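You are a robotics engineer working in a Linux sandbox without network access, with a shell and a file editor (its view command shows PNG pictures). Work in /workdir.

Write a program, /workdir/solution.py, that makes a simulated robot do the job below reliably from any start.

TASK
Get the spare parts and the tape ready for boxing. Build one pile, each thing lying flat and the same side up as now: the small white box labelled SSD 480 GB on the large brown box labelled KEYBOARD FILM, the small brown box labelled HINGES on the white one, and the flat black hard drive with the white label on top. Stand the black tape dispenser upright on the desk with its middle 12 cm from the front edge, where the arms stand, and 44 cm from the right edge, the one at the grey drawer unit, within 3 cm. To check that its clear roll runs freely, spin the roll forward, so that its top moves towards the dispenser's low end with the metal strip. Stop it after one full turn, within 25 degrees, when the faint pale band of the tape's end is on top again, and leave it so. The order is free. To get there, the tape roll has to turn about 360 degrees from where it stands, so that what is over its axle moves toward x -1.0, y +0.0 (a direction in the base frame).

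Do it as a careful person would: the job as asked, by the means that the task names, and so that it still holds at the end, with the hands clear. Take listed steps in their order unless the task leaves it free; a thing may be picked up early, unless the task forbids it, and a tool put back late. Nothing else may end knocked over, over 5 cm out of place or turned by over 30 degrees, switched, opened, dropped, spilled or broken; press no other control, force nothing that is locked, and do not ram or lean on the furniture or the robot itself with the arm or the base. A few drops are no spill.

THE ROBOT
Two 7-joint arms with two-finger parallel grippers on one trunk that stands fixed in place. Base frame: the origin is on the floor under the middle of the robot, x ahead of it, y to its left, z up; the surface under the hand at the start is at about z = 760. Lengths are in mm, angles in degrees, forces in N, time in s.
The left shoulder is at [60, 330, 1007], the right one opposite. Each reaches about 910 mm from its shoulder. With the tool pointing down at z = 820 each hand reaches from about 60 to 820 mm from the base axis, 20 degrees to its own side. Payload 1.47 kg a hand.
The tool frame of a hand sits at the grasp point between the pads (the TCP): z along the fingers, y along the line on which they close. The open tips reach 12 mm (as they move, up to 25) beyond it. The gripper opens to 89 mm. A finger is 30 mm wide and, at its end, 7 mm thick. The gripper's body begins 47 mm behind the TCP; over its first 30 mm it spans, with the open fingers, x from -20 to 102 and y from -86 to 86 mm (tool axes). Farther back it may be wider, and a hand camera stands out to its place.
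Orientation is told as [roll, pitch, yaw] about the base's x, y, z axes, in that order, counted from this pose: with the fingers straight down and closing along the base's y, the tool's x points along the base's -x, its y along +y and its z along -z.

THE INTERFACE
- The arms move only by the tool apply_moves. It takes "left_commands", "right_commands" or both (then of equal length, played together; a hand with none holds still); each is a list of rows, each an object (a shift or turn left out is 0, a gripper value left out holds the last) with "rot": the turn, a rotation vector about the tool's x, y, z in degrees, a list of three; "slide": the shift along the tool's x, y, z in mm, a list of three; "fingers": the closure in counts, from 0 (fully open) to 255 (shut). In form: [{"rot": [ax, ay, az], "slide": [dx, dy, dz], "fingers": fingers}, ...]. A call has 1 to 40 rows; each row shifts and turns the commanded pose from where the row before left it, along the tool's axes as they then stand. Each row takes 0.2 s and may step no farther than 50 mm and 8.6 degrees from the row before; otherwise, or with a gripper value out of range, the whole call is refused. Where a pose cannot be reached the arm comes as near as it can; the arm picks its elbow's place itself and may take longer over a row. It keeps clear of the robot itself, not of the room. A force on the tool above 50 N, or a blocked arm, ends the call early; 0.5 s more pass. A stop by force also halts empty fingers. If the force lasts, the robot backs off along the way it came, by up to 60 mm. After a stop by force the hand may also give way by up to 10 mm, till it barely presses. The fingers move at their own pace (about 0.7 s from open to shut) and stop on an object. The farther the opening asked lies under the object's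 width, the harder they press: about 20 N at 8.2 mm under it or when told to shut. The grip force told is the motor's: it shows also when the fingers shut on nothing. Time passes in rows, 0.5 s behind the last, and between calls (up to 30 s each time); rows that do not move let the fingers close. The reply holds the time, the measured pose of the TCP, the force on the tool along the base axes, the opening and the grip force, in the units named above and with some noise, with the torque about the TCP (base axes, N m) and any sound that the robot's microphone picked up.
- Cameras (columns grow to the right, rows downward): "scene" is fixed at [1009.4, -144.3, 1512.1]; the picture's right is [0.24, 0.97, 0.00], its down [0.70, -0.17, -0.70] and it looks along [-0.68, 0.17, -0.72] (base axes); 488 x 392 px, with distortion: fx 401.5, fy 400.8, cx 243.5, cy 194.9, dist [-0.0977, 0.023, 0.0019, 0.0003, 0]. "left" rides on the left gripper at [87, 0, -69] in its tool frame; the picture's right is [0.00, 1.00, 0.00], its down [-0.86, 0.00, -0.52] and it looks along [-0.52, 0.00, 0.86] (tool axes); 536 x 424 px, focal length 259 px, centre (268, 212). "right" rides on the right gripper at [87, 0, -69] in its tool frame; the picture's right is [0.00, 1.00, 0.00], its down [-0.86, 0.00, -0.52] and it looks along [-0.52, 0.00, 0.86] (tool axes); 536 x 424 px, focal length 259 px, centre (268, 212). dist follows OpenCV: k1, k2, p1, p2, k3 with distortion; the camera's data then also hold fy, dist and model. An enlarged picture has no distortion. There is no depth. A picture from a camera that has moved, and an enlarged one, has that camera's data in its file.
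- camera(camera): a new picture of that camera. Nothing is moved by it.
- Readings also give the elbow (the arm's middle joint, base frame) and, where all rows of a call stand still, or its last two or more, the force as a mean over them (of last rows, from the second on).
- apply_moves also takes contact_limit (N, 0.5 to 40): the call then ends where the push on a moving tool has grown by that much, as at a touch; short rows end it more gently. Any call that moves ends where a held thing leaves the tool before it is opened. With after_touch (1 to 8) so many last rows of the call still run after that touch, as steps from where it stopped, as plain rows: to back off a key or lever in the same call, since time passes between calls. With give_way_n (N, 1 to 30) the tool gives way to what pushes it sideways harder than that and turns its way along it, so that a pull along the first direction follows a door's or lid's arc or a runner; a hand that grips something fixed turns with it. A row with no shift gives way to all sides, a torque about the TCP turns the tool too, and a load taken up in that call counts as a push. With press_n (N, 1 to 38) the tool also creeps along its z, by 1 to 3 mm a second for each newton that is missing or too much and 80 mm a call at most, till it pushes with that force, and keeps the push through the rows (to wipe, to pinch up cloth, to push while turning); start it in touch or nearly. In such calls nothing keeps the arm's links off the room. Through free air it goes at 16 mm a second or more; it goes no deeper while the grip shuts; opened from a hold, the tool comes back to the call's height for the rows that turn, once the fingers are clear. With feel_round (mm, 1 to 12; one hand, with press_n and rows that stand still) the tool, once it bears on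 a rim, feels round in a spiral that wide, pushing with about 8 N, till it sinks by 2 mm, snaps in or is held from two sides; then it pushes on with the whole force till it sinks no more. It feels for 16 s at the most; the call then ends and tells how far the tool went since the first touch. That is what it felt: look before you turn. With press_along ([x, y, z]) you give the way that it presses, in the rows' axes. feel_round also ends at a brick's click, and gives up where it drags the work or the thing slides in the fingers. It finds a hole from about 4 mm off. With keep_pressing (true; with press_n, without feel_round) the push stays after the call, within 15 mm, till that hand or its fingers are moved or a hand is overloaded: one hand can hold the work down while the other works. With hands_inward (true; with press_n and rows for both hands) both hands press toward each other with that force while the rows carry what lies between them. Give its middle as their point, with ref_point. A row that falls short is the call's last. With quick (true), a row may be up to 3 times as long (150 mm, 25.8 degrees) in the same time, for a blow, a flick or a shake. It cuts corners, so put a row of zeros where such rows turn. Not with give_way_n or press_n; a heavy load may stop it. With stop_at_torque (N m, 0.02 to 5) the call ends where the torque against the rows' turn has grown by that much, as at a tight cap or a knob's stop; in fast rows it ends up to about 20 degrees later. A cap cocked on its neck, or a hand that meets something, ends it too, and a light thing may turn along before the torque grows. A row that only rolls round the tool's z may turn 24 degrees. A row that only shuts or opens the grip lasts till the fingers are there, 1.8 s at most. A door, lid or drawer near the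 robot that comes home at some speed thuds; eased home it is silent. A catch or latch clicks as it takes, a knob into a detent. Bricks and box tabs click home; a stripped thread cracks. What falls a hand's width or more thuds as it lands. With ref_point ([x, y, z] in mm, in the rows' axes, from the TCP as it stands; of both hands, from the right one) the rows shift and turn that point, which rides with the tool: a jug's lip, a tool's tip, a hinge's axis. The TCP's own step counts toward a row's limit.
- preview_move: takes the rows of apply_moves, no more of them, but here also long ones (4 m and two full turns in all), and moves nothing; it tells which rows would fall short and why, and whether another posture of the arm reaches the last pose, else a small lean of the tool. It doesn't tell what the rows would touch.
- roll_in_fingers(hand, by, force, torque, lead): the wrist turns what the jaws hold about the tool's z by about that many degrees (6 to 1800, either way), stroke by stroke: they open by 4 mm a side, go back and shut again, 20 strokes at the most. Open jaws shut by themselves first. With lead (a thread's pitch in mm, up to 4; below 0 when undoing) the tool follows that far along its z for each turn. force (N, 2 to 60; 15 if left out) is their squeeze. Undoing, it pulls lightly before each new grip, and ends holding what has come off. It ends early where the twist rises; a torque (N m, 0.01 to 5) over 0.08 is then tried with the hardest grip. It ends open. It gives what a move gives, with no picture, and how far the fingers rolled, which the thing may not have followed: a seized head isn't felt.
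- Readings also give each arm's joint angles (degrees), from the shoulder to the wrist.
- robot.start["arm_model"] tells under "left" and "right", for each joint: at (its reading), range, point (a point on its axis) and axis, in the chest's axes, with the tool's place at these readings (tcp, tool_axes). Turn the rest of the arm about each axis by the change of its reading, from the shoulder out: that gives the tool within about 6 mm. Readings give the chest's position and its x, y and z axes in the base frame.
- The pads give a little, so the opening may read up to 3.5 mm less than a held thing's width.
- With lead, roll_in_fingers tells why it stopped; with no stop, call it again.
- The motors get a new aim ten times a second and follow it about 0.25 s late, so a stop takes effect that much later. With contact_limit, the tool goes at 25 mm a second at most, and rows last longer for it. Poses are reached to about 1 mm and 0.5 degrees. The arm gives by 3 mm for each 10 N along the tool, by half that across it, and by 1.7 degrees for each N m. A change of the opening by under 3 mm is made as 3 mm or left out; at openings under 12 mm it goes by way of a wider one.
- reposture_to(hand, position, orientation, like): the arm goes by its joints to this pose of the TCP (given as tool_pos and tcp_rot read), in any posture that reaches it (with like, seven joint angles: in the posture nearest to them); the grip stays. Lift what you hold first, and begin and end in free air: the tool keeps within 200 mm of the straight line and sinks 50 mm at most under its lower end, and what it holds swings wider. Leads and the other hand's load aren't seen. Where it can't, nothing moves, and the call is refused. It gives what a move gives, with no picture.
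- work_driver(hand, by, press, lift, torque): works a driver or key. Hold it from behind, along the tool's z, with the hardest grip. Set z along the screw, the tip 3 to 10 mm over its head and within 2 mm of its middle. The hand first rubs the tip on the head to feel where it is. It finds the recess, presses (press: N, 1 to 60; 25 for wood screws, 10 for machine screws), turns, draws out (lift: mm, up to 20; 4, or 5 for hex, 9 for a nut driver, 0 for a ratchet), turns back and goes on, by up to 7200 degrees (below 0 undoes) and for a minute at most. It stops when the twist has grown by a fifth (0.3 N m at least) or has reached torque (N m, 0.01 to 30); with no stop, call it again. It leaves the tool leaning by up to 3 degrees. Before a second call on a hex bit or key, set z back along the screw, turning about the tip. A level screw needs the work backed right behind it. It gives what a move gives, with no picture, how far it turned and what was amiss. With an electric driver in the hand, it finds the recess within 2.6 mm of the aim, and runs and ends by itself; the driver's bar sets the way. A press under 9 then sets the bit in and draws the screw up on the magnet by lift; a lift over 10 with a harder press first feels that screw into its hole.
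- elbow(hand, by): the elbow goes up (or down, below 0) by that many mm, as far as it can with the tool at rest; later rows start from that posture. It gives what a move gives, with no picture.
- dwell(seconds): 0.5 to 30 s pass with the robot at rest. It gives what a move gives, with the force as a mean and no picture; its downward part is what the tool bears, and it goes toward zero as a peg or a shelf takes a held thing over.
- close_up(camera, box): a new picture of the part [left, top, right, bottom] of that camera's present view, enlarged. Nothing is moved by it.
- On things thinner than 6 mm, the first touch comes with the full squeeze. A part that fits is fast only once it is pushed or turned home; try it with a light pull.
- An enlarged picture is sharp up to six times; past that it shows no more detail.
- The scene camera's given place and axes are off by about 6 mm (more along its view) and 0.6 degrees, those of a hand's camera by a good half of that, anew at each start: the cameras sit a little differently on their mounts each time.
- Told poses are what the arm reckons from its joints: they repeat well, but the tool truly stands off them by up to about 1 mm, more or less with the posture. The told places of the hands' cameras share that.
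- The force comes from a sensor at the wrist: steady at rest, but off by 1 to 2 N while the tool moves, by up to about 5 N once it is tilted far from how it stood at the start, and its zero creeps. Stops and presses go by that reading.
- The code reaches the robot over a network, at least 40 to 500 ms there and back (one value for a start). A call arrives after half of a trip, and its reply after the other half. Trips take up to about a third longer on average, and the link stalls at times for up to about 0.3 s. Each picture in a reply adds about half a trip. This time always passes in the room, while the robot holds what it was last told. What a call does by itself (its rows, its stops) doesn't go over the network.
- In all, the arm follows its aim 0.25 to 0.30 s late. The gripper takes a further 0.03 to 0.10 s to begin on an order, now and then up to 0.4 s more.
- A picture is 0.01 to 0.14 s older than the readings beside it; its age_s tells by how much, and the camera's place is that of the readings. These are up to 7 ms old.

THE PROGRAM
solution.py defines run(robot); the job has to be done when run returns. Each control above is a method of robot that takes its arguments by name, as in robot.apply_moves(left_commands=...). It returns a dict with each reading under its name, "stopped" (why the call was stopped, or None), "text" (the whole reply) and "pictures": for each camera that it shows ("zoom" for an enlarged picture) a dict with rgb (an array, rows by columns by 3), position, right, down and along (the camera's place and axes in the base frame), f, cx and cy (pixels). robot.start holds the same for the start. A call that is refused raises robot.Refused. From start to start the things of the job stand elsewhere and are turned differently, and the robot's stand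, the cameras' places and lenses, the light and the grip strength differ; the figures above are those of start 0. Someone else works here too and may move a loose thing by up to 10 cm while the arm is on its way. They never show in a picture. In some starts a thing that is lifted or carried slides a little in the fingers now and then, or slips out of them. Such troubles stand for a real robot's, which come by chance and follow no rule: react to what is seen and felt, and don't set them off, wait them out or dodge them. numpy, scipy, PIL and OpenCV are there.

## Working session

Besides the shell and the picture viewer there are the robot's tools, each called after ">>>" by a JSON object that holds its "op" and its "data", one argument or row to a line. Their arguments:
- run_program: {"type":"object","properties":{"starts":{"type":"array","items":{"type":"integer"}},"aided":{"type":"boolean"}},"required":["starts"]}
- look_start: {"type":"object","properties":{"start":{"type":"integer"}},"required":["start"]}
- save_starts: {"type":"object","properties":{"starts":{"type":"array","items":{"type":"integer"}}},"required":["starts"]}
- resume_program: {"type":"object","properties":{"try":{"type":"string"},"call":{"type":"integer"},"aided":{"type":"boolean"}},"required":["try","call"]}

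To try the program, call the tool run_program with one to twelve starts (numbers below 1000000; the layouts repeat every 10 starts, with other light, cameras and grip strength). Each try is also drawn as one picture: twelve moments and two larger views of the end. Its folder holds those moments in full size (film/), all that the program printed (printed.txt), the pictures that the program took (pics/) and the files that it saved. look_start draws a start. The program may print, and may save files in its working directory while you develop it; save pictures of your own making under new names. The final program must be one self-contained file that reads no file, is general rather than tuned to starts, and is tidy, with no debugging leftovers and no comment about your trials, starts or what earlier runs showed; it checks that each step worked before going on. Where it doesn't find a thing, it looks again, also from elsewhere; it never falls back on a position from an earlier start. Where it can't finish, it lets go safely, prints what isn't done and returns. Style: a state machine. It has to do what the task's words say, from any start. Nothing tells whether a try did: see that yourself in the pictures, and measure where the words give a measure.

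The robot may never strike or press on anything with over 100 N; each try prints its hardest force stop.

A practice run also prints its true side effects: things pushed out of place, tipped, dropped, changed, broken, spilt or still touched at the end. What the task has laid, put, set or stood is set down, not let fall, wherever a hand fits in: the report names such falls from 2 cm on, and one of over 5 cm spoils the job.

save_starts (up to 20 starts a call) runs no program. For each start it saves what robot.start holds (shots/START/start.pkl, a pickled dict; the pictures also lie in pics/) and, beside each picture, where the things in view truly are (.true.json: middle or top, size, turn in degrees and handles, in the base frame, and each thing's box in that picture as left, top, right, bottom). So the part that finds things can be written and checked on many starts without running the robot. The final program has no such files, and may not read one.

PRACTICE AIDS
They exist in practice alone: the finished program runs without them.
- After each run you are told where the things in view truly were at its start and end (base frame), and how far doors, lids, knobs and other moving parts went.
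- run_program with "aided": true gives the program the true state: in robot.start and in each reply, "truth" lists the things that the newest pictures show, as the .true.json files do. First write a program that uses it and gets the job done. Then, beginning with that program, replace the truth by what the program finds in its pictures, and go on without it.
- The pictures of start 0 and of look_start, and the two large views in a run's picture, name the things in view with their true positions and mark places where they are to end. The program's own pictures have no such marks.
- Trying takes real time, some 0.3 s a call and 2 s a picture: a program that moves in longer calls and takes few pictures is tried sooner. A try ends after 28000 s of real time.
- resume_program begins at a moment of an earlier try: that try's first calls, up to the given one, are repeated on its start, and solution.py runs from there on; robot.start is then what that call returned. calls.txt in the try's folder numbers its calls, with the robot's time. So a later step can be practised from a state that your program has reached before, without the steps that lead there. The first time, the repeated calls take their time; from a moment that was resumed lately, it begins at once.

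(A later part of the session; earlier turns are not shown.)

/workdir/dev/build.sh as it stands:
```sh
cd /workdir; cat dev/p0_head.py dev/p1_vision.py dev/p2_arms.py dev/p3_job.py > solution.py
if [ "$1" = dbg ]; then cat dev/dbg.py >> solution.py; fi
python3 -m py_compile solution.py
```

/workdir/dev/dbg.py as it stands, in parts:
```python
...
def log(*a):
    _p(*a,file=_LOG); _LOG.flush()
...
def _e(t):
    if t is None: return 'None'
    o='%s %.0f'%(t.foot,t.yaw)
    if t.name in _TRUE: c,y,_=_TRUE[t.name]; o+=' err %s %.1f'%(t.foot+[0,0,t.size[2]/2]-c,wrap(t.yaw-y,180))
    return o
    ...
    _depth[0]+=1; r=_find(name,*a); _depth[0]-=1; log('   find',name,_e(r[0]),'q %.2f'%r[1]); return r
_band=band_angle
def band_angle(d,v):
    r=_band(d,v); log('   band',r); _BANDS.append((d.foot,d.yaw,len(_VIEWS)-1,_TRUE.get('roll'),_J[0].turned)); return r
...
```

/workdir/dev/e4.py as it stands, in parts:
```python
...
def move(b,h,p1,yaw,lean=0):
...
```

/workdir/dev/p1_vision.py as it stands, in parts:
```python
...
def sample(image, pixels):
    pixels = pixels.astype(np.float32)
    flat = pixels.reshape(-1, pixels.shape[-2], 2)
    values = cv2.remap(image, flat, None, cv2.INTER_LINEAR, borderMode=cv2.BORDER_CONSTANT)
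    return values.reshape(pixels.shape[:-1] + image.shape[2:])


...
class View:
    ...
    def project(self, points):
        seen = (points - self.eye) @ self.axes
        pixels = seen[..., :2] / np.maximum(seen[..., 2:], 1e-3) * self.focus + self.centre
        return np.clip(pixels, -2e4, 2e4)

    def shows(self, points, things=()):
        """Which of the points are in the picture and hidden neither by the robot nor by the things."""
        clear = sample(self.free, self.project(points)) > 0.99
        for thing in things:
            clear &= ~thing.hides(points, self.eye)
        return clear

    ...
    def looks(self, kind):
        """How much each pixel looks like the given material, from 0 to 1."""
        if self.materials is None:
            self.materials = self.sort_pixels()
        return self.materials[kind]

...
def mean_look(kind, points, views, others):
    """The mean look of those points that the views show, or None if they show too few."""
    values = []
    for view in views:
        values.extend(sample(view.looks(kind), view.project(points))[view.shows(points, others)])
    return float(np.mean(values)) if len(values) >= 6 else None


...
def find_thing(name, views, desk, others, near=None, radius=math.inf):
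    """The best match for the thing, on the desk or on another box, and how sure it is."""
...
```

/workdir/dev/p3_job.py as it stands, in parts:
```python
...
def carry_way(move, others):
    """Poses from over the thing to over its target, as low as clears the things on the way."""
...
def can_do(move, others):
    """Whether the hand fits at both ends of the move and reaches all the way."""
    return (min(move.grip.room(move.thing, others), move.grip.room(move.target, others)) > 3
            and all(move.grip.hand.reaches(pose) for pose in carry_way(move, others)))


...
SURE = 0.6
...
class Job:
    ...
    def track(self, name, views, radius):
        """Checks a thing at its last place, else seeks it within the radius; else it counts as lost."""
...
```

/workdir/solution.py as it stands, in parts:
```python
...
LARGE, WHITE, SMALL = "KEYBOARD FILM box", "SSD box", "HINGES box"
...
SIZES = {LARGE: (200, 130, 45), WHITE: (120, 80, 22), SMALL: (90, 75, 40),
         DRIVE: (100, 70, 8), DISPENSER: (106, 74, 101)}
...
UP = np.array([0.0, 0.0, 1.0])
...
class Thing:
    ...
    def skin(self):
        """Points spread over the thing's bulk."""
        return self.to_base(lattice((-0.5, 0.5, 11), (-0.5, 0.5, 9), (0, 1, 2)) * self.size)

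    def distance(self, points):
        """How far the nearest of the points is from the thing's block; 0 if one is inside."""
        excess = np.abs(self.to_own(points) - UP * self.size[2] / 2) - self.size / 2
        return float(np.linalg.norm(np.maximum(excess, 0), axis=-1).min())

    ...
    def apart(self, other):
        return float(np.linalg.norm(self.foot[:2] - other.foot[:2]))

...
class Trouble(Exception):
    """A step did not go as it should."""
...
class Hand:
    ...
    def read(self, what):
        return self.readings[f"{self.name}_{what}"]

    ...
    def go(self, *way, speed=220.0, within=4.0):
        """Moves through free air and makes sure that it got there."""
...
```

```bash
cd /workdir; cat dev/p3_job.py | head -330
```

```text
# ---------------------------------------------------------------- planning

# For each thing: the opening to come with, the height of the finger tips over its underside,
# how far from its middle it may be gripped, and how far the hand may lean.
GRIPS = {WHITE: (FULL_GAP, 3.0, 30, 24), SMALL: (FULL_GAP, 10.0, 20, 24),
         DRIVE: (82.0, 0.6, 20, 16), DISPENSER: (FULL_GAP, 55.0, 10, 16)}
CARRY_CLEARANCE = 25.0


@dataclass(frozen=True)
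class Grip:
    """How a hand takes a thing across its short side: from which end, how far along, and leaning how much."""
    hand: Hand
    flip: int
    along: float
    lean: float

    def pose(self, thing):
        lean = math.radians(self.lean)
        height = GRIPS[thing.name][1] + tip_depth(thing.size[1]) * math.cos(lean) + FINGER_WIDTH / 2 * math.sin(lean)
        return self.hand.wound(Pose(thing.to_base([self.along, 0, height]), thing.yaw + self.flip, self.lean))

    def held(self, thing, pose):
        """Where the thing is when the hand holds it at this pose."""
        turned = replace(thing, yaw=pose.yaw - self.flip)
        return replace(turned, foot=turned.foot + pose.pos - self.pose(turned).pos)

    def room(self, thing, others):
        """The gap between the open gripper at the thing and the other things; negative if it is out of reach."""
        pose = self.pose(thing)
        if not self.hand.reaches(pose.raised(45)):
            return -1.0
        points = pose.to_base(gripper_points(GRIPS[thing.name][0]))
        return min([other.distance(points) for other in others] + [99.0])


@dataclass(frozen=True)
class Move:
    """A thing, where it is to go, the grip for that, and the name of the box it goes on, if any."""
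    thing: Thing
    target: Thing
    grip: Grip
    base: str


def carry_way(move, others):
    """Poses from over the thing to over its target, as low as clears the things on the way."""
    grip, thing = move.grip, move.thing
    start, end = grip.pose(thing), grip.pose(move.target)
    count = 2 + int(np.linalg.norm(end.pos - start.pos) / 12 + abs(end.yaw - start.yaw) / 10)
    way = [start.towards(end, share) for share in np.linspace(0, 1, count)]
    heights = []
    for pose in way:
        pose = pose.at_height(min(start.pos[2], end.pos[2]) + CARRY_CLEARANCE)
        points = np.vstack([pose.to_base(gripper_points(thing.size[1])), grip.held(thing, pose).skin()])
        lift = 0.0
        for other in others:
            over = (np.abs(other.to_own(points)[:, :2]) < other.size[:2] / 2 + CARRY_CLEARANCE).all(1)
            if over.any():
                lift = max(lift, other.top + CARRY_CLEARANCE - points[over, 2].min())
        heights.append(pose.pos[2] + lift)
    steps = np.abs(np.subtract.outer(np.arange(count), np.arange(count)))
    heights = (np.array(heights) - 14.0 * np.maximum(steps - 1, 0)).max(1)
    return [pose.at_height(z) for pose, z in zip(way, heights)]


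def can_do(move, others):
    """Whether the hand fits at both ends of the move and reaches all the way."""
    return (min(move.grip.room(move.thing, others), move.grip.room(move.target, others)) > 3
            and all(move.grip.hand.reaches(pose) for pose in carry_way(move, others)))


def plan_move(thing, targets, base, others, hands, failures):
    """The best way to bring the thing to one of the targets, given as (thing there, cost); or None."""
    if any(other.foot[2] > thing.top - 3 and thing.distance(other.skin()) < 3 for other in others):
        return None
    beside = [other for other in others if other.top > targets[0][0].foot[2] + 3]
    targets = [(target, cost) for target, cost in targets if all(o.distance(target.skin()) > 6 for o in beside)]
    _, _, slack, most_lean = GRIPS[thing.name]
    options = []
    for grip in itertools.starmap(Grip, itertools.product(
            hands, (0, 180), np.linspace(-slack, slack, 5), range(0, most_lean + 1, 8))):
        room = grip.room(thing, others)
        if room <= 3:
            continue
        hand, start = grip.hand, grip.pose(thing)
        for target, cost in targets:
            end = grip.pose(target)
            if hand.reaches(end.raised(45)):
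                cost += (grip.lean + 0.4 * abs(grip.along) + 1.5 * max(0.0, 14 - room) + abs(end.yaw - start.yaw) / 60
                         + (hand.stretch(start) + hand.stretch(end)) / 100 + abs(hand.wrist_turn(start) - 180) / 60
                         + 15 * failures[thing.name, hand.name, grip.flip])
                options.append((cost, Move(thing, target, grip, base)))
    options.sort(key=lambda option: option[0])
    return next((move for _, move in options if can_do(move, others)), None)


# ---------------------------------------------------------------- the job

SURE = 0.6
TRAVEL_HEIGHT = 175.0
PILE_TOLERANCE, STAND_TOLERANCE, SPIN_TOLERANCE = 14.0, 12.0, 7.0
LONGEST_STROKE = 42.0
MOST_TRIES, MOST_SETBACKS, MOST_SURVEYS, MOST_STROKES = 6, 16, 8, 24
# Where the left hand looks from (x, y, height over the desk, yaw); the right hand's places mirror these.
STATIONS = ((500, 500, 320, 90), (520, 300, 240, 120), (600, 200, 320, 180), (520, 100, 320, 270))
OTHER_STATIONS = ((420, 560, 380, 100), (600, 380, 300, 200), (430, 200, 300, 300), (620, 120, 240, 230))
PARK = (400, 520, 320, 287)


class State(Enum):
    SURVEY = auto()
    FEEL_DESK = auto()
    CHOOSE = auto()
    APPROACH = auto()
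    GRASP = auto()
    CARRY = auto()
    SET_DOWN = auto()
    CHECK_PLACE = auto()
    READ_ROLL = auto()
    STROKE_ROLL = auto()
    INSPECT = auto()
    RECOVER = auto()
    FINISH = auto()


class Job:
    """The state machine. Each state is the method of its name, and returns the next state."""

    def __init__(self, robot):
        self.robot = robot
        self.readings = dict(robot.start)
        self.hands = [Hand(robot, name, self.readings) for name in ("left", "right")]
        self.hand = self.hands[1]
        self.first_views = [self.view(hand, robot.start["pictures"][hand.name]) for hand in self.hands]
        self.desk, self.desk_felt = None, False
        self.things, self.lost = {}, set(SIZES)
        self.move, self.holding = None, False
        self.turned, self.band_seen, self.spun = 0.0, False, False
        self.tries, self.failures = Counter(), Counter()
        self.setbacks = self.surveys = self.strokes = 0
        self.inspected = False

    def run(self):
        state = State.SURVEY
        while state is not None:
            try:
                state = getattr(self, state.name.lower())()
            except (Trouble, self.robot.Refused) as trouble:
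                print(f"{state.name}: {trouble}")
                self.setbacks += 1
                state = State.RECOVER if self.setbacks < MOST_SETBACKS else State.FINISH

    # ---- looking

    def view(self, hand, picture):
        solids = [points for other in self.hands for points in other.blocks(whole=other is not hand)]
        if getattr(self, "holding", False):
            load = self.move.grip.held(self.move.thing, self.hand.pose)
            solids.append(load.corners() + 3 * CUBE @ turn_z(load.yaw).T)
        return View(picture, hand.lens, solids)

    def picture(self, hand):
        return self.view(hand, self.robot.camera(camera=hand.name)["pictures"][hand.name])

    def close_up(self, hand, whole, point, radius):
        """An enlarged view of what lies within the radius of the point in the whole view."""
        height, width = whole.light.shape
        half = np.array([width / height, 1.0]) * np.clip(
            whole.focus * radius / np.linalg.norm(point - whole.eye), height / 10, height / 2 - 2)
        middle = np.clip(whole.project(point), half, np.array([width, height]) - half)
        box = [int(value) for value in np.r_[middle - half, middle + half]]
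        return self.view(hand, self.robot.close_up(camera=hand.name, box=box)["pictures"]["zoom"])

    def others(self, name):
        in_hand = self.move.thing.name if self.holding else None
        return [thing for key, thing in self.things.items() if key not in (name, in_hand) and key not in self.lost]

    def shift_to(self, thing):
        """Notes a thing's new place, and takes what rests on it along."""
        old = self.things.get(thing.name)
        self.things[thing.name] = thing
        if old is not None and (old.apart(thing) > 8 or abs(wrap(thing.yaw - old.yaw, 180)) > 8):
            turned = replace(thing, yaw=old.yaw + wrap(thing.yaw - old.yaw, 180))
            for rider in [other for other in self.others(thing.name) if other.rests_on(old)]:
                self.shift_to(replace(rider, foot=turned.to_base(old.to_own(rider.foot)),
                                      yaw=rider.yaw + turned.yaw - old.yaw))

    def track(self, name, views, radius):
        """Checks a thing at its last place, else seeks it within the radius; else it counts as lost."""
        old, others = self.things.get(name), self.others(name)
        thing, sure = confirm(old, views, others) if old else (None, 0.0)
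        if sure < 0.8:
            near = None if old is None else old.foot
            sought, surer = find_thing(name, views, self.desk, others, near, radius)
            if surer > sure + 0.05:
                thing, sure = sought, surer
        if sure < SURE:
            self.lost.add(name)
            return False
        self.shift_to(thing)
        self.lost.discard(name)
        return True

    def covered(self, name):
        return name in self.things and any(other.rests_on(self.things[name]) for other in self.others(name))

    def refresh(self, views, name):
        """Follows the named thing and the loose things that the views show well; tells whether it was found."""
        found = self.track(name, views, 170.0)
        for other in self.others(name):
            close = [view for view in views if np.linalg.norm(view.eye - other.foot) < 420]
            if close and not self.covered(other.name) and shown_share(other, close, self.others(other.name)) > 0.9:
                self.track(other.name, close, 170.0)
        return found

    # ---- moving

    @property
    def desk_z(self):
        return self.desk.z if self.desk else NOMINAL_DESK_Z

    def station(self, hand, place, lean=0.0):
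        x, y, height, yaw = place
        return hand.within_reach(Pose(np.array([x, hand.side * y, self.desk_z + height]), hand.side * yaw, lean))

    def travel(self, hand, pose):
        hand.rise(self.desk_z + TRAVEL_HEIGHT)
        hand.go(pose)

    def park(self, hand):
        """Takes the hand out of the way, to where its camera overlooks the middle of the desk."""
        pose = self.station(hand, PARK, lean=-25.0)
        if not hand.is_at(pose, 5.0):
            self.travel(hand, pose)

    def hover(self, hand, pose, top):
        """Parks the other hand and brings this one to where it sees what is under the pose."""
        self.hand = hand
        self.park(self.idle_hand)
        self.travel(hand, hand.within_reach(pose.at_height(max(top + 110, self.desk_z + TRAVEL_HEIGHT))))

    @property
    def idle_hand(self):
        return next(hand for hand in self.hands if hand is not self.hand)

    def facing(self, thing):
        """A hand, and a pose over the thing with the fingers across it, to look at it from."""
        options = [(hand, Pose(thing.foot, thing.yaw + flip)) for hand in self.hands for flip in (0, 180)]
        return min(options, key=lambda o: o[0].stretch(o[1]) + abs(o[0].wrist_turn(o[1]) - 180))

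    # ---- what is done and what is to do

    def known(self, *names):
        return all(name in self.things and name not in self.lost for name in names)

    def in_pile(self, name):
        if name == LARGE:
            return self.known(LARGE)
        base = PILE[PILE.index(name) - 1]
        if not (self.known(name) and self.in_pile(base)):
            return False
        thing, under = self.things[name], self.things[base]
        return thing.rests_on(under) and thing.apart(under) < PILE_TOLERANCE * (2 if self.covered(name) else 1)

    def stand(self, aside=0.0):
        """The dispenser at its place, with its low end towards the robot."""
        return Thing(DISPENSER, self.desk.point(FROM_FRONT, FROM_RIGHT + aside), self.desk.yaw)

    def stands(self):
        if not self.known(DISPENSER):
            return False
        thing = self.things[DISPENSER]
        off = np.abs(self.stand().to_own(thing.foot))
        return off[0] < STAND_TOLERANCE and off[1] < STAND_TOLERANCE + 10 and abs(wrap(thing.yaw - self.desk.yaw)) < 15

    def targets(self, name):
        """Where a thing belongs: the choices with their costs, and the box that it goes on."""
        if name == DISPENSER:
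            return [(self.stand(aside), 2 * abs(aside)) for aside in (0, -8, -16, 8, 16)], None
        base = self.things[PILE[PILE.index(name) - 1]]
        foot = np.append(base.foot[:2], base.top)
        return [(Thing(name, foot, base.yaw + turn), 6 if turn % 180 else 0) for turn in (0, 90, 180, 270)], base.name

    def free_spots(self, name):
        """Bare places on the desk, clear of all but the named thing, from the middle outwards."""
        spots = [self.desk.point(depth, across) for depth in (90, 160) for across in range(200, 1200, 50)]
        obstacles = self.others(name) + ([] if name in (None, DISPENSER) else [self.stand()])
        around = lattice((-70, 70, 9), (-70, 70, 9), (0, 0, 1))
        own = [self.things[name]] if self.known(name) else []
        return sorted((spot for spot in spots if all(other.distance([spot]) > 115 for other in obstacles)
                       and (mean_look("warm", spot + around, self.first_views, self.others(None) + own) or 0) > 0.9),
                      key=lambda spot: abs(spot[1]))

    def plan(self, thing, targets, base, others):
        return plan_move(thing, targets, base, others, self.hands, self.failures)

    def plan_detour(self, name):
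        """A move to a free spot, of the thing itself or of one in its way, after which it can be moved."""
        for loose in [name] + [key for key in GRIPS if key != name]:
            if not self.known(loose) or (loose in PILE and self.in_pile(loose)) or self.tries[loose] >= MOST_TRIES:
                continue
            rest = [other for other in self.others(name) if other.name != loose]
            if loose != name and not self.plan(self.things[name], *self.targets(name), rest):
                continue
            thing = self.things[loose]
            turns = (0,) if loose == DISPENSER else (0, 90, 180, 270)
            for spot in sorted(self.free_spots(loose), key=lambda spot: np.linalg.norm(spot - thing.foot))[:12]:
                places = [(Thing(loose, spot, self.desk.yaw + turn), 0) for turn in turns]
                move = self.plan(thing, places, None, self.others(loose))
                if move and (self.plan(move.target, *self.targets(name), rest) if loose == name
                             else self.plan(self.things[name], *self.targets(name), rest + [move.target])):
                    return move
        return None

    # ---- the states

    def survey(self):
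        """Both hands look over the desk; the desk and all things are found."""
        self.surveys += 1
        views = []
        for hand in self.hands[::-1]:
            self.travel(hand, self.station(hand, STATIONS[0]))
        for hand in self.hands:
            for place in STATIONS if self.surveys % 2 else OTHER_STATIONS:
                self.travel(hand, self.station(hand, place))
                views.append(self.picture(hand))
            self.park(hand)
        if self.desk is None:
```

```bash
cd /workdir; sed -n 330,600p dev/p3_job.py; ls runs/007_start0/pics | head -80 | tr '\n' ' '
```

```text
        if self.desk is None:
            views = self.first_views = self.first_views + views
            z = calibrate(views, NOMINAL_DESK_Z, 6.0)
            self.desk = z and find_desk(views, z)
        if self.desk is None:
            return State.SURVEY if self.surveys < 3 else State.FINISH
        for name in SIZES:
            self.track(name, views, math.inf)
        if self.lost and self.surveys % 2:
            return State.SURVEY
        return State.CHOOSE

    def feel_desk(self):
        """A light touch on a bare spot gives the desk's height, which the pictures only give roughly."""
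        self.desk_felt = True
        hand = self.hands[1]
        poses = [Pose(spot + UP * 50, 180.0) for spot in self.free_spots(None)]
        for pose in sorted(filter(hand.reaches, poses), key=hand.stretch)[:3]:
            self.hover(hand, pose, self.desk.z)
            under = pose.at_height(self.desk.z).to_base(lattice((-25, 25, 6), (-65, 65, 14), (0, 0, 1)))
            if (mean_look("wood", under, [self.picture(hand)], ()) or 0) < 0.7:
                continue
            hand.go(pose)
            if hand.lower(self.desk.z + tip_depth(hand.gap) - 12, 12.0, 3.0):
                error = hand.pos[2] - tip_depth(hand.gap) - self.desk.z
                if abs(error) < 12 and calibrate(self.first_views, self.desk.z + error, 0.01):
                    self.desk = replace(self.desk, corner=self.desk.corner + error * UP)
                    self.things = {k: replace(t, foot=t.foot + error * UP) for k, t in self.things.items()}
                    break
        return State.CHOOSE

    def choose(self):
        """Takes the next step that can be done now: the pile from the bottom up, the dispenser, the roll."""
        if not self.desk_felt:
            return State.FEEL_DESK
        if self.lost and self.surveys < MOST_SURVEYS:
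            self.surveys += self.surveys % 2
            return State.SURVEY
        pending = [name for name in PILE[1:] if not self.in_pile(name)][:1] if self.known(LARGE) else []
        pending += [] if self.stands() else [DISPENSER]
        pending = [name for name in pending if self.known(name) and self.tries[name] < MOST_TRIES]
        self.move = next(filter(None, itertools.chain(
            (self.plan(self.things[name], *self.targets(name), self.others(name)) for name in pending),
            (self.plan_detour(name) for name in pending))), None)
        if self.move:
            self.tries[self.move.thing.name] += 1
            self.inspected = False
            return State.APPROACH
        if self.known(DISPENSER) and not self.spun and self.strokes < MOST_STROKES:
            self.inspected = False
            return State.READ_ROLL
        return State.FINISH if self.inspected else State.INSPECT

    def approach(self):
        """Looks at the thing from above, and again with the fingers just over it."""
        grip, thing = self.move.grip, self.move.thing
        hand, name = grip.hand, thing.name
        self.hover(hand, grip.pose(thing), thing.top)
        hand.set_gap(GRIPS[name][0])
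        for close in (False, True):
            found = self.refresh([self.picture(hand)], name)
            seen = self.things[name]
            seen = replace(seen, yaw=thing.yaw + wrap(seen.yaw - thing.yaw, 180))
            self.move = replace(self.move, thing=seen)
            if not found or seen.apart(thing) > (4 if close else 20) or not can_do(self.move, self.others(name)):
                print(f"The {name} or a thing near it is not where it was; planning anew.")
                hand.rise(self.desk.z + TRAVEL_HEIGHT)
                return State.CHOOSE
            thing, pose = seen, grip.pose(seen)
            hand.go(pose.raised(thing.size[2] - GRIPS[name][1] + 12), speed=150.0, within=1.0 if close else 3.0)
        return State.GRASP

    def grasp(self):
        """Lowers the fingers beside the thing and shuts them on it."""
        grip, thing, hand = self.move.grip, self.move.thing, self.hand
        z, width = grip.pose(thing).pos[2], thing.size[1]
        if thing.name == DRIVE:
            # The tips go out as they shut, so they feel for what the drive lies on and draw back by that much.
            back = GRIPS[DRIVE][1] + tip_depth(width) - tip_depth(hand.gap)
            fits = hand.lower(z - back - 4, 10.0, 2.5) and hand.pos[2] < z - back + 3.5
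            if fits:
                hand.shift(back * UP, 20.0)
        else:
            fits = not hand.lower(z, 20.0, 4.0) or hand.pos[2] < z + 3
        if not fits:
            self.failures[thing.name, hand.name, grip.flip] += 1
            raise Trouble(f"the fingers did not get down beside the {thing.name}")
        hand.set_gap(width - 12)
        if not self.has_hold():
            self.failures[thing.name, hand.name, grip.flip] += 1
            raise Trouble(f"the fingers did not shut on the {thing.name}")
        self.holding = True
        return State.CARRY

    def has_hold(self):
        return abs(self.hand.gap - self.move.thing.size[1] + 1.5) < 4.5 and self.hand.read("finger_force") > 4

    def check_hold(self):
        if not self.has_hold():
            raise Trouble(f"the {self.move.thing.name} has slipped from the fingers")

    def carry(self):
        """Brings the thing over its target, and checks there that the box it goes on has stayed put."""
        hand, move = self.hand, self.move
        way = carry_way(move, self.others(move.thing.name))
        hand.go(way[0], speed=60.0)
        self.check_hold()
        hand.go(*way, speed=120.0)
        self.check_hold()
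        if move.base is None:
            return State.SET_DOWN
        old = self.things[move.base]
        views = [self.picture(hand), self.close_up(self.idle_hand, self.picture(self.idle_hand), old.foot, 190.0)]
        if not self.track(move.base, views, 170.0):
            raise Trouble(f"the {move.base} is no longer where it was")
        base = self.things[move.base]
        target = replace(move.target, foot=np.append(base.foot[:2], base.top),
                         yaw=move.target.yaw + wrap(base.yaw - old.yaw, 180))
        if base.apart(old) > 12:
            self.move = replace(move, thing=move.grip.held(move.thing, hand.pose.raised(-CARRY_CLEARANCE)), target=target)
            if not can_do(self.move, self.others(move.thing.name)):
                raise Trouble(f"the {move.base} has been moved out of this grip's reach")
            return State.CARRY
        self.move = replace(move, target=target)
        hand.go(move.grip.pose(target).at_height(hand.told_pos[2]), speed=60.0)
        return State.SET_DOWN

    def lower_onto(self, target):
        """Lowers the held thing till it rests; tells whether it does so at the height expected."""
        hand, z = self.hand, self.move.grip.pose(target).pos[2]
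        touched = hand.lower(z + 8, 25.0, 3.0) or hand.lower(z - 6, 8.0, 3.0)
        if touched and self.has_hold() and hand.pos[2] > z + 3:
            # A thing that hangs askew in the fingers touches early, and is eased flat.
            hand.lower(z, 8.0, 9.0)
        self.check_hold()
        return touched and hand.pos[2] < z + GRIPS[target.name][1] + target.size[2] / 2 + 4

    def let_go(self, target):
        hand = self.hand
        hand.set_gap(GRIPS[target.name][0])
        self.holding = False
        self.things[target.name] = target
        hand.shift((target.top + tip_depth(hand.gap) + 20 - hand.pos[2]) * UP, 60.0)

    def set_down(self):
        if not self.lower_onto(self.move.target):
            raise Trouble(f"the {self.move.thing.name} did not come to rest at the height expected")
        self.let_go(self.move.target)
        return State.CHECK_PLACE

    def check_place(self):
        target = self.move.target
        self.hover(self.hand, self.move.grip.pose(target), target.top)
        self.refresh([self.picture(self.hand)], target.name)
        return State.CHOOSE

    def roll_pose(self, hand, forward, above):
        """The shut fingers' tips this far forward of the roll's top, and this far above it."""
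        thing = self.things[DISPENSER]
        tips = thing.to_base(roll_point(0, 0) + [-forward, 0, above])
        return Pose(tips + tip_depth(0) * UP, thing.yaw + 180)

    def read_roll(self):
        """Looks at the roll from behind; where the band shows, it corrects the count of the strokes."""
        hand = min(self.hands, key=lambda hand: hand.stretch(self.roll_pose(hand, 0, 0)))
        self.hover(hand, self.roll_pose(hand, 0, 0), self.things[DISPENSER].top)
        old, view = self.things[DISPENSER], self.picture(hand)
        if not self.refresh([view], DISPENSER) or old.apart(self.things[DISPENSER]) > 8:
            return State.CHOOSE
        thing = self.things[DISPENSER]
        band = band_angle(thing, self.close_up(hand, view, thing.to_base(AXLE), 50.0))
        self.band_seen = band is not None and abs(wrap(band - self.turned)) < 100
        if self.band_seen:
            self.turned += wrap(band - self.turned)
        if abs(self.turned - 360) < SPIN_TOLERANCE:
            self.spun = True
        return State.CHOOSE if self.spun or self.strokes >= MOST_STROKES else State.STROKE_ROLL

    def stroke_roll(self):
        """Draws the flat finger tips lightly over the top of the roll, which turns with them."""
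        self.strokes += 1
        hand = self.hand
        angle = float(np.clip(360 - self.turned, -LONGEST_STROKE, LONGEST_STROKE))
        length = math.radians(angle) * ROLL_RADIUS
        if hand.gap > 2:
            hand.set_gap(0)
        hand.go(self.roll_pose(hand, -length / 2, 10), speed=150.0, within=1.5)
        top = self.roll_pose(hand, 0, 0).pos[2]
        if not hand.lower(top - 5, 8.0, 2.0) or hand.pos[2] > top + 4:
            raise Trouble("the finger tips did not meet the roll at its height")
        forward = -turn_z(self.things[DISPENSER].yaw)[:, 0]
        before = hand.pos
        stopped = hand.shift(length * forward, 18.0, press_n=3.0)
        self.turned += math.degrees((hand.pos - before) @ forward / ROLL_RADIUS)
        hand.shift(20 * UP, 40.0)
        if stopped:
            raise Trouble(f"the stroke over the roll was stopped: {stopped}")
        return State.READ_ROLL

    def inspect(self):
        """A last look at the top of the pile and at the dispenser."""
        self.inspected = True
        tops = [name for name in PILE if self.in_pile(name)][-1:]
        for name in tops + [DISPENSER] * self.known(DISPENSER):
            self.hover(*self.facing(self.things[name]), self.things[name].top)
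            self.refresh([self.picture(self.hand)], name)
        return State.CHOOSE

    def put_aside(self):
        """Sets the held thing down on the desk: where it came from, or else on a free spot."""
        grip, name = self.move.grip, self.move.thing.name
        origin = self.things[name]
        places = [replace(origin, yaw=origin.yaw + turn) for turn in (0, 180)]
        places += [replace(place, foot=spot) for spot in self.free_spots(name) for place in places]
        for place in places:
            now = grip.held(origin, self.hand.pose)
            move = Move(now, place, grip, None)
            clear = all(other.distance(place.skin() + 4 * UP) > 2 for other in self.others(name))
            if clear and can_do(move, self.others(name)):
                self.hand.go(*carry_way(move, self.others(name)), speed=100.0)
                if self.lower_onto(place):
                    self.let_go(place)
                    return
        self.hand.lower(self.desk.z, 15.0, 4.0)
        self.let_go(grip.held(origin, self.hand.pose))

    def free_hand(self):
        """Leaves the working hand empty, open and clear of everything."""
        hand = self.hand
        if self.holding and self.has_hold():
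            self.put_aside()
        elif self.holding:
            self.holding = False
            thing = self.move.grip.held(self.move.thing, hand.pose)
            self.things[thing.name] = replace(thing, foot=np.append(thing.foot[:2], self.desk.z))
        if hand.gap > 10:
            hand.set_gap(FULL_GAP)
        hand.rise(self.desk_z + TRAVEL_HEIGHT + 30)
        hand.set_gap(FULL_GAP)

    def recover(self):
        """After trouble: frees the hand and looks again at the thing that it was working on."""
        self.free_hand()
        if self.desk is None:
            return State.SURVEY
        name = self.move.thing.name if self.move else DISPENSER
        if name in self.things:
            self.hover(*self.facing(self.things[name]), self.things[name].top)
            self.refresh([self.picture(self.hand)], name)
        return State.CHOOSE

    def finish(self):
        """Takes the hands clear and tells what is not done."""
        for action in (self.free_hand, lambda: self.park(self.hand), lambda: self.park(self.idle_hand)):
            try:
                action()
            except (Trouble, self.robot.Refused) as trouble:
                print(f"FINISH: {trouble}")
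        undone = [f"the {name} is not on the {base}" for base, name in zip(PILE, PILE[1:]) if not self.in_pile(name)]
        undone += [] if self.desk and self.stands() else ["the tape dispenser is not at its place"]
        undone += [] if self.spun else ["the roll has not made its one turn"]
        print("Not done: " + "; ".join(undone) + "." if undone else "The job is done.")
        return None


def run(robot):
    Job(robot).run()
000_left.json 000_left.png 000_right.json 000_right.png 000_scene.json 000_scene.png 005_left.json 005_left.png 007_left.json 007_left.png 010_left.json 010_left.png 012_left.json 012_left.png 016_right.json 016_right.png 018_right.json 018_right.png 021_right.json 021_right.png 023_right.json 023_right.png 028_right.json 028_right.png 038_left.json 038_left.png 040_left.json 040_left.png 048_left.json 048_left.png 049_right.json 049_right.png 050_zoom.json 050_zoom.png 060_left.json 060_left.png 064_left.json 064_left.png 066_left.json 066_left.png 074_left.json 074_left.png 075_right.json 075_right.png 076_zoom.json 076_zoom.png 085_left.json 085_left.png 090_right.json 090_right.png 093_right.json 093_right.png 101_right.json 101_right.png 102_left.json 102_left.png 103_zoom.json 103_zoom.png 115_right.json 115_right.png 120_left.json 120_left.png 123_left.json 123_left.png 125_left.json 125_left.png 127_left.json 127_left.png 131_right.json 131_right.png 133_right.json 133_right.png 135_right.json 135_right.png 138_right.json 138_right.png 144_left.json 144_left.png 147_left.json 147_left.png 
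```

```bash
cd /workdir; cat dev/grid.py; R=runs/007_start0/pics; python3 dev/grid.py /tmp/a.png 3 1 $R/074_left.png $R/075_right.png $R/076_zoom.png $R/101_right.png $R/102_left.png $R/103_zoom.png $R/085_left.png $R/090_right.png $R/093_right.png; sed -n 98,112p runs/007_start0/calls.txt | cut -c1-200
```

```text
import sys,cv2,numpy as np
out=sys.argv[1]; cols=int(sys.argv[2]); sc=float(sys.argv[3]); fs=sys.argv[4:]
ims=[]
for f in fs:
    im=cv2.imread(f); 
    o=np.zeros((424,536,3),np.uint8)
    if im.shape[0]>424 or im.shape[1]>536:
        k=min(424/im.shape[0],536/im.shape[1]); im=cv2.resize(im,None,fx=k,fy=k,interpolation=cv2.INTER_AREA)
    o[:im.shape[0],:im.shape[1]]=im[:424,:536]
    o=cv2.resize(o,None,fx=sc,fy=sc,interpolation=cv2.INTER_AREA if sc<1 else cv2.INTER_CUBIC)
    cv2.putText(o,f.split('/')[-1][:-4],(3,12),0,0.45,(0,255,255),1)
    ims.append(o)
while len(ims)%cols: ims.append(np.zeros_like(ims[0]))
cv2.imwrite(out,np.vstack([np.hstack(ims[i:i+cols]) for i in range(0,len(ims),cols)]))
98 190.7 s apply_moves
99 191.0 s camera
100 194.1 s apply_moves
101 194.4 s camera
102 198.2 s apply_moves
103 198.5 s camera
104 202.2 s apply_moves
105 203.3 s apply_moves
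106 203.6 s camera
107 206.3 s apply_moves
108 206.6 s camera
109 209.6 s apply_moves
110 210.0 s camera
111 213.8 s apply_moves
112 214.1 s camera
```

View /tmp/a.png

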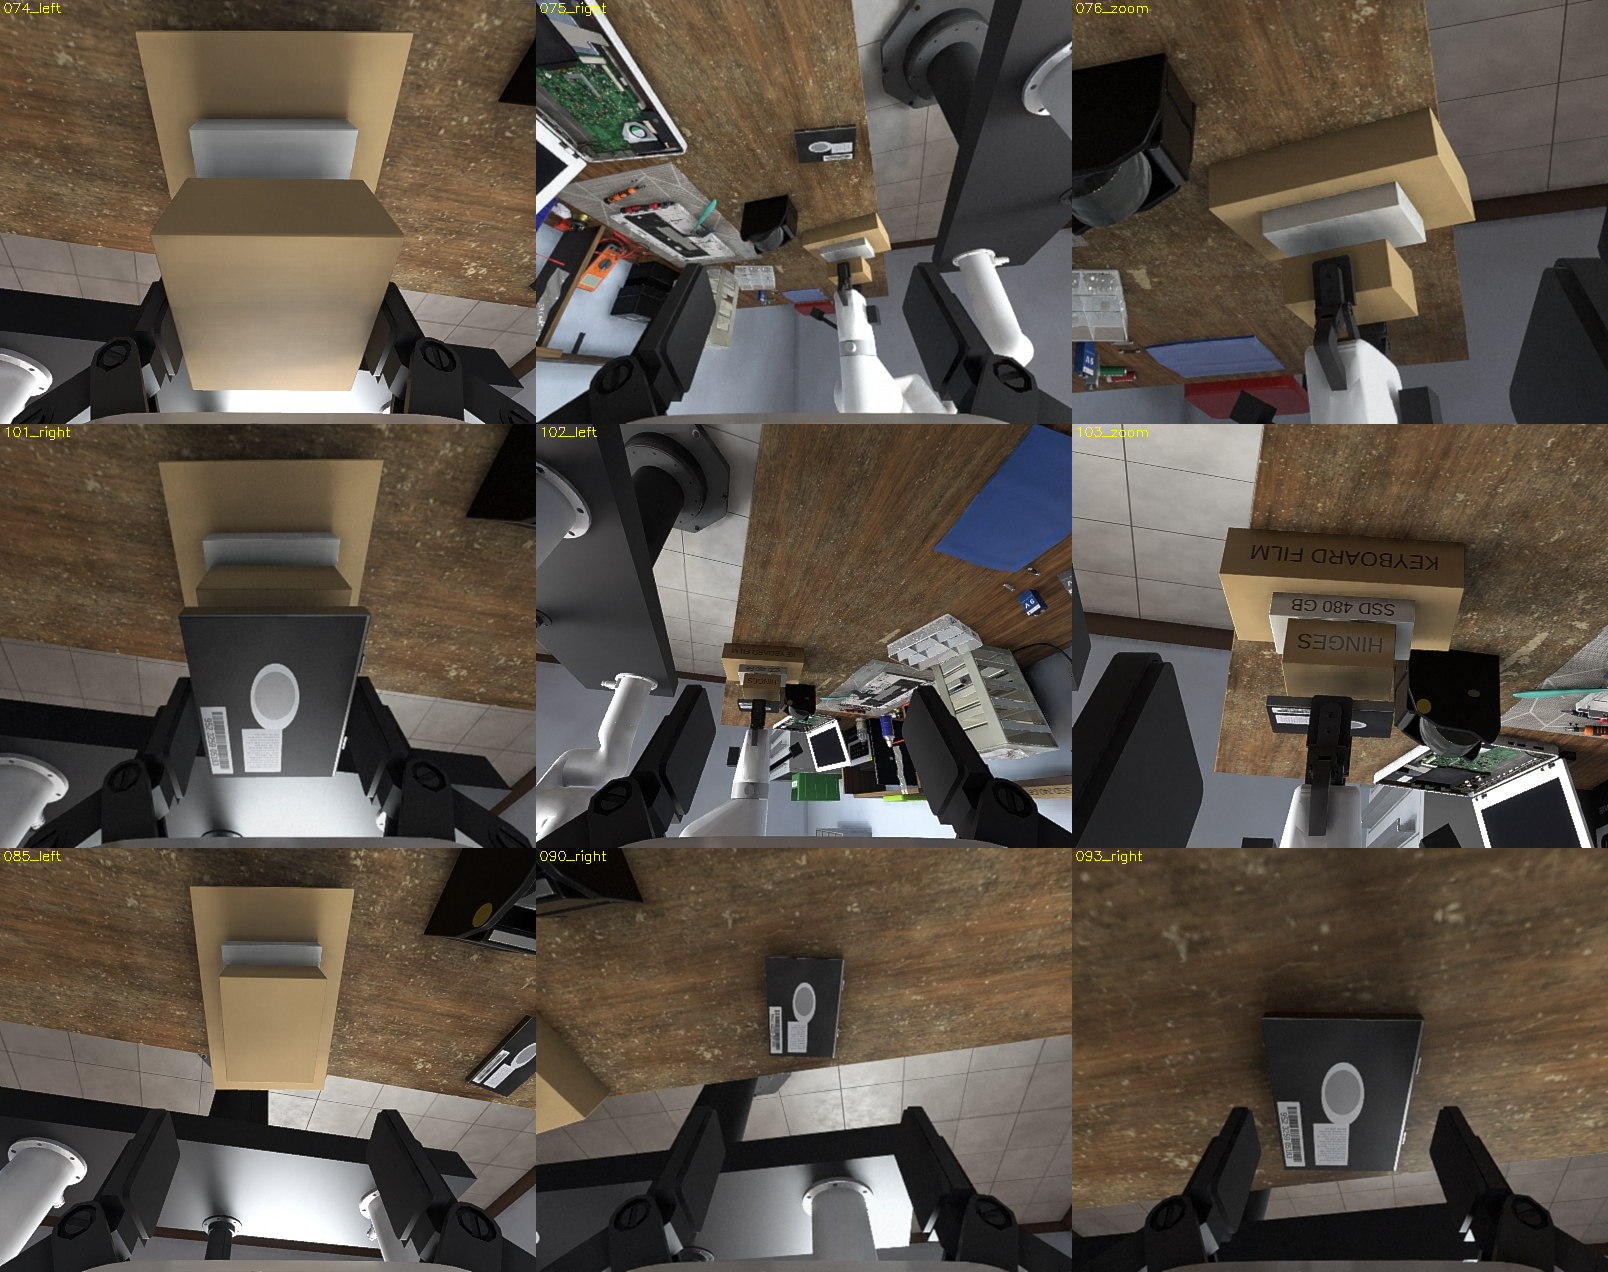

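```bash
cd /workdir; python3 - <<'E'
import re
p='dev/p3_job.py'; s=open(p).read()
s=s.replace('''        self.hand = self.hands[1]
        self.first_views = [self.view(hand, robot.start["pictures"][hand.name]) for hand in self.hands]
        self.desk, self.desk_felt = None, False
        self.things, self.lost = {}, set(SIZES)
        self.move, self.holding = None, False
''','''        self.hand, self.move, self.holding = self.hands[1], None, False
        self.first_views = [self.view(hand, robot.start["pictures"][hand.name]) for hand in self.hands]
        self.desk, self.desk_felt = None, False
        self.things, self.lost = {}, set(SIZES)
''')
s=s.replace('if getattr(self, "holding", False):','if self.holding:')
s=s.replace('''    def others(self, name):
        in_hand = self.move.thing.name if self.holding else None
        return [thing for key, thing in self.things.items() if key not in (name, in_hand) and key not in self.lost]
''','''    def obstacles(self, name):
        """All but the named thing and the one in hand; a lost thing counts where it was last seen."""
        in_hand = self.move.thing.name if self.holding else None
        return [thing for key, thing in self.things.items() if key not in (name, in_hand)]

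    def others(self, name):
        return [thing for thing in self.obstacles(name) if thing.name not in self.lost]
''')
s=s.replace('''        if sure < 0.8:
            near = None if old is None else old.foot
            sought, surer = find_thing(name, views, self.desk, others, near, radius)
            if surer > sure + 0.05:
                thing, sure = sought, surer
        if sure < SURE:
''','''        if sure < 0.8:
            near = None if old is None else old.foot
            sought, surer = find_thing(name, views, self.desk, others, near, radius)
            if surer > max(sure + 0.05, SURE):
                thing, sure = sought, surer
        if sure < (LIKELY if old and old.apart(thing) < 5 else SURE):
''')
s=s.replace("SURE = 0.6\n","SURE, LIKELY = 0.6, 0.4\n")
s=s.replace("way = carry_way(move, self.others(move.thing.name))","way = carry_way(move, self.obstacles(move.thing.name))")
s=s.replace('''        if not self.track(move.base, views, 170.0):
            raise Trouble(f"the {move.base} is no longer where it was")
        base = self.things[move.base]
''','''        if not self.track(LARGE, views, 170.0):
            raise Trouble(f"the {LARGE} is no longer where it was")
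        base = self.things[move.base]
        if fit_edges(base, views, self.others(base.name), 4.0)[1] < 0.3:
            self.lost.add(base.name)
            raise Trouble(f"the {base.name} is no longer where it was")
''')
s=s.replace('''            clear = all(other.distance(place.skin() + 4 * UP) > 2 for other in self.others(name))
            if clear and can_do(move, self.others(name)):
                self.hand.go(*carry_way(move, self.others(name)), speed=100.0)''','''            clear = all(other.distance(place.skin() + 4 * UP) > 2 for other in self.obstacles(name))
            if clear and can_do(move, self.obstacles(name)):
                self.hand.go(*carry_way(move, self.obstacles(name)), speed=100.0)''')
open(p,'w').write(s)
p='dev/p1_vision.py'; s=open(p).read()
s=s.replace('''    """The mean look of those points that the views show, or None if they show too few."""
    values = []
    for view in views:
        values.extend(sample(view.looks(kind), view.project(points))[view.shows(points, others)])
''','''    """The mean look of those points that the views show from above, or None if they show too few."""
    values = []
    for view in views:
        rays = view.eye - points
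        steep = rays[:, 2] > 0.6 * np.linalg.norm(rays, axis=1)
        values.extend(sample(view.looks(kind), view.project(points))[steep & view.shows(points, others)])
''')
open(p,'w').write(s)
p='dev/dbg.py'; s=open(p).read()
s=s.replace("_band=band_angle\n",'''_fit=fit_edges
def fit_edges(t,v,o=(),play=12.0):
    r=_fit(t,v,o,play)
    if play==4.0: log('   basefit',t.name,_e(r[0]),'borne %.2f'%r[1])
    return r
_band=band_angle
''')
open(p,'w').write(s)
E
sh dev/build.sh dbg; python3 -c "import ast;ast.parse(open('solution.py').read())"; cat dev/summ.py
```

```text
import json,pickle,sys,glob
for s in range(20):
    d=pickle.load(open(f'shots/{s}/start.pkl','rb'))
    th={}
    for c in ['scene','left','right']:
        for t in json.load(open(f'shots/{s}/pics/000_{c}.true.json'))['things']:
            key=(t['name'],tuple(t.get('size',[])))
            th[key]=t
    print('==',s,d['left_tool_pos'],d['left_tcp_rot'],d['right_tool_pos'],d['right_tcp_rot'],d['chest position'],d['scene']['position'] if 'scene' in d else d['pictures']['scene']['position'])
    for k,t in th.items():
        if k[0] in('spares box','hard drive','tape dispenser','tape roll','bare desk edge') or s in (0,1):
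            print('   ',k,t.get('centre',t.get('top')),t.get('yaw'),t.get('axis'),t.get('now'))
```

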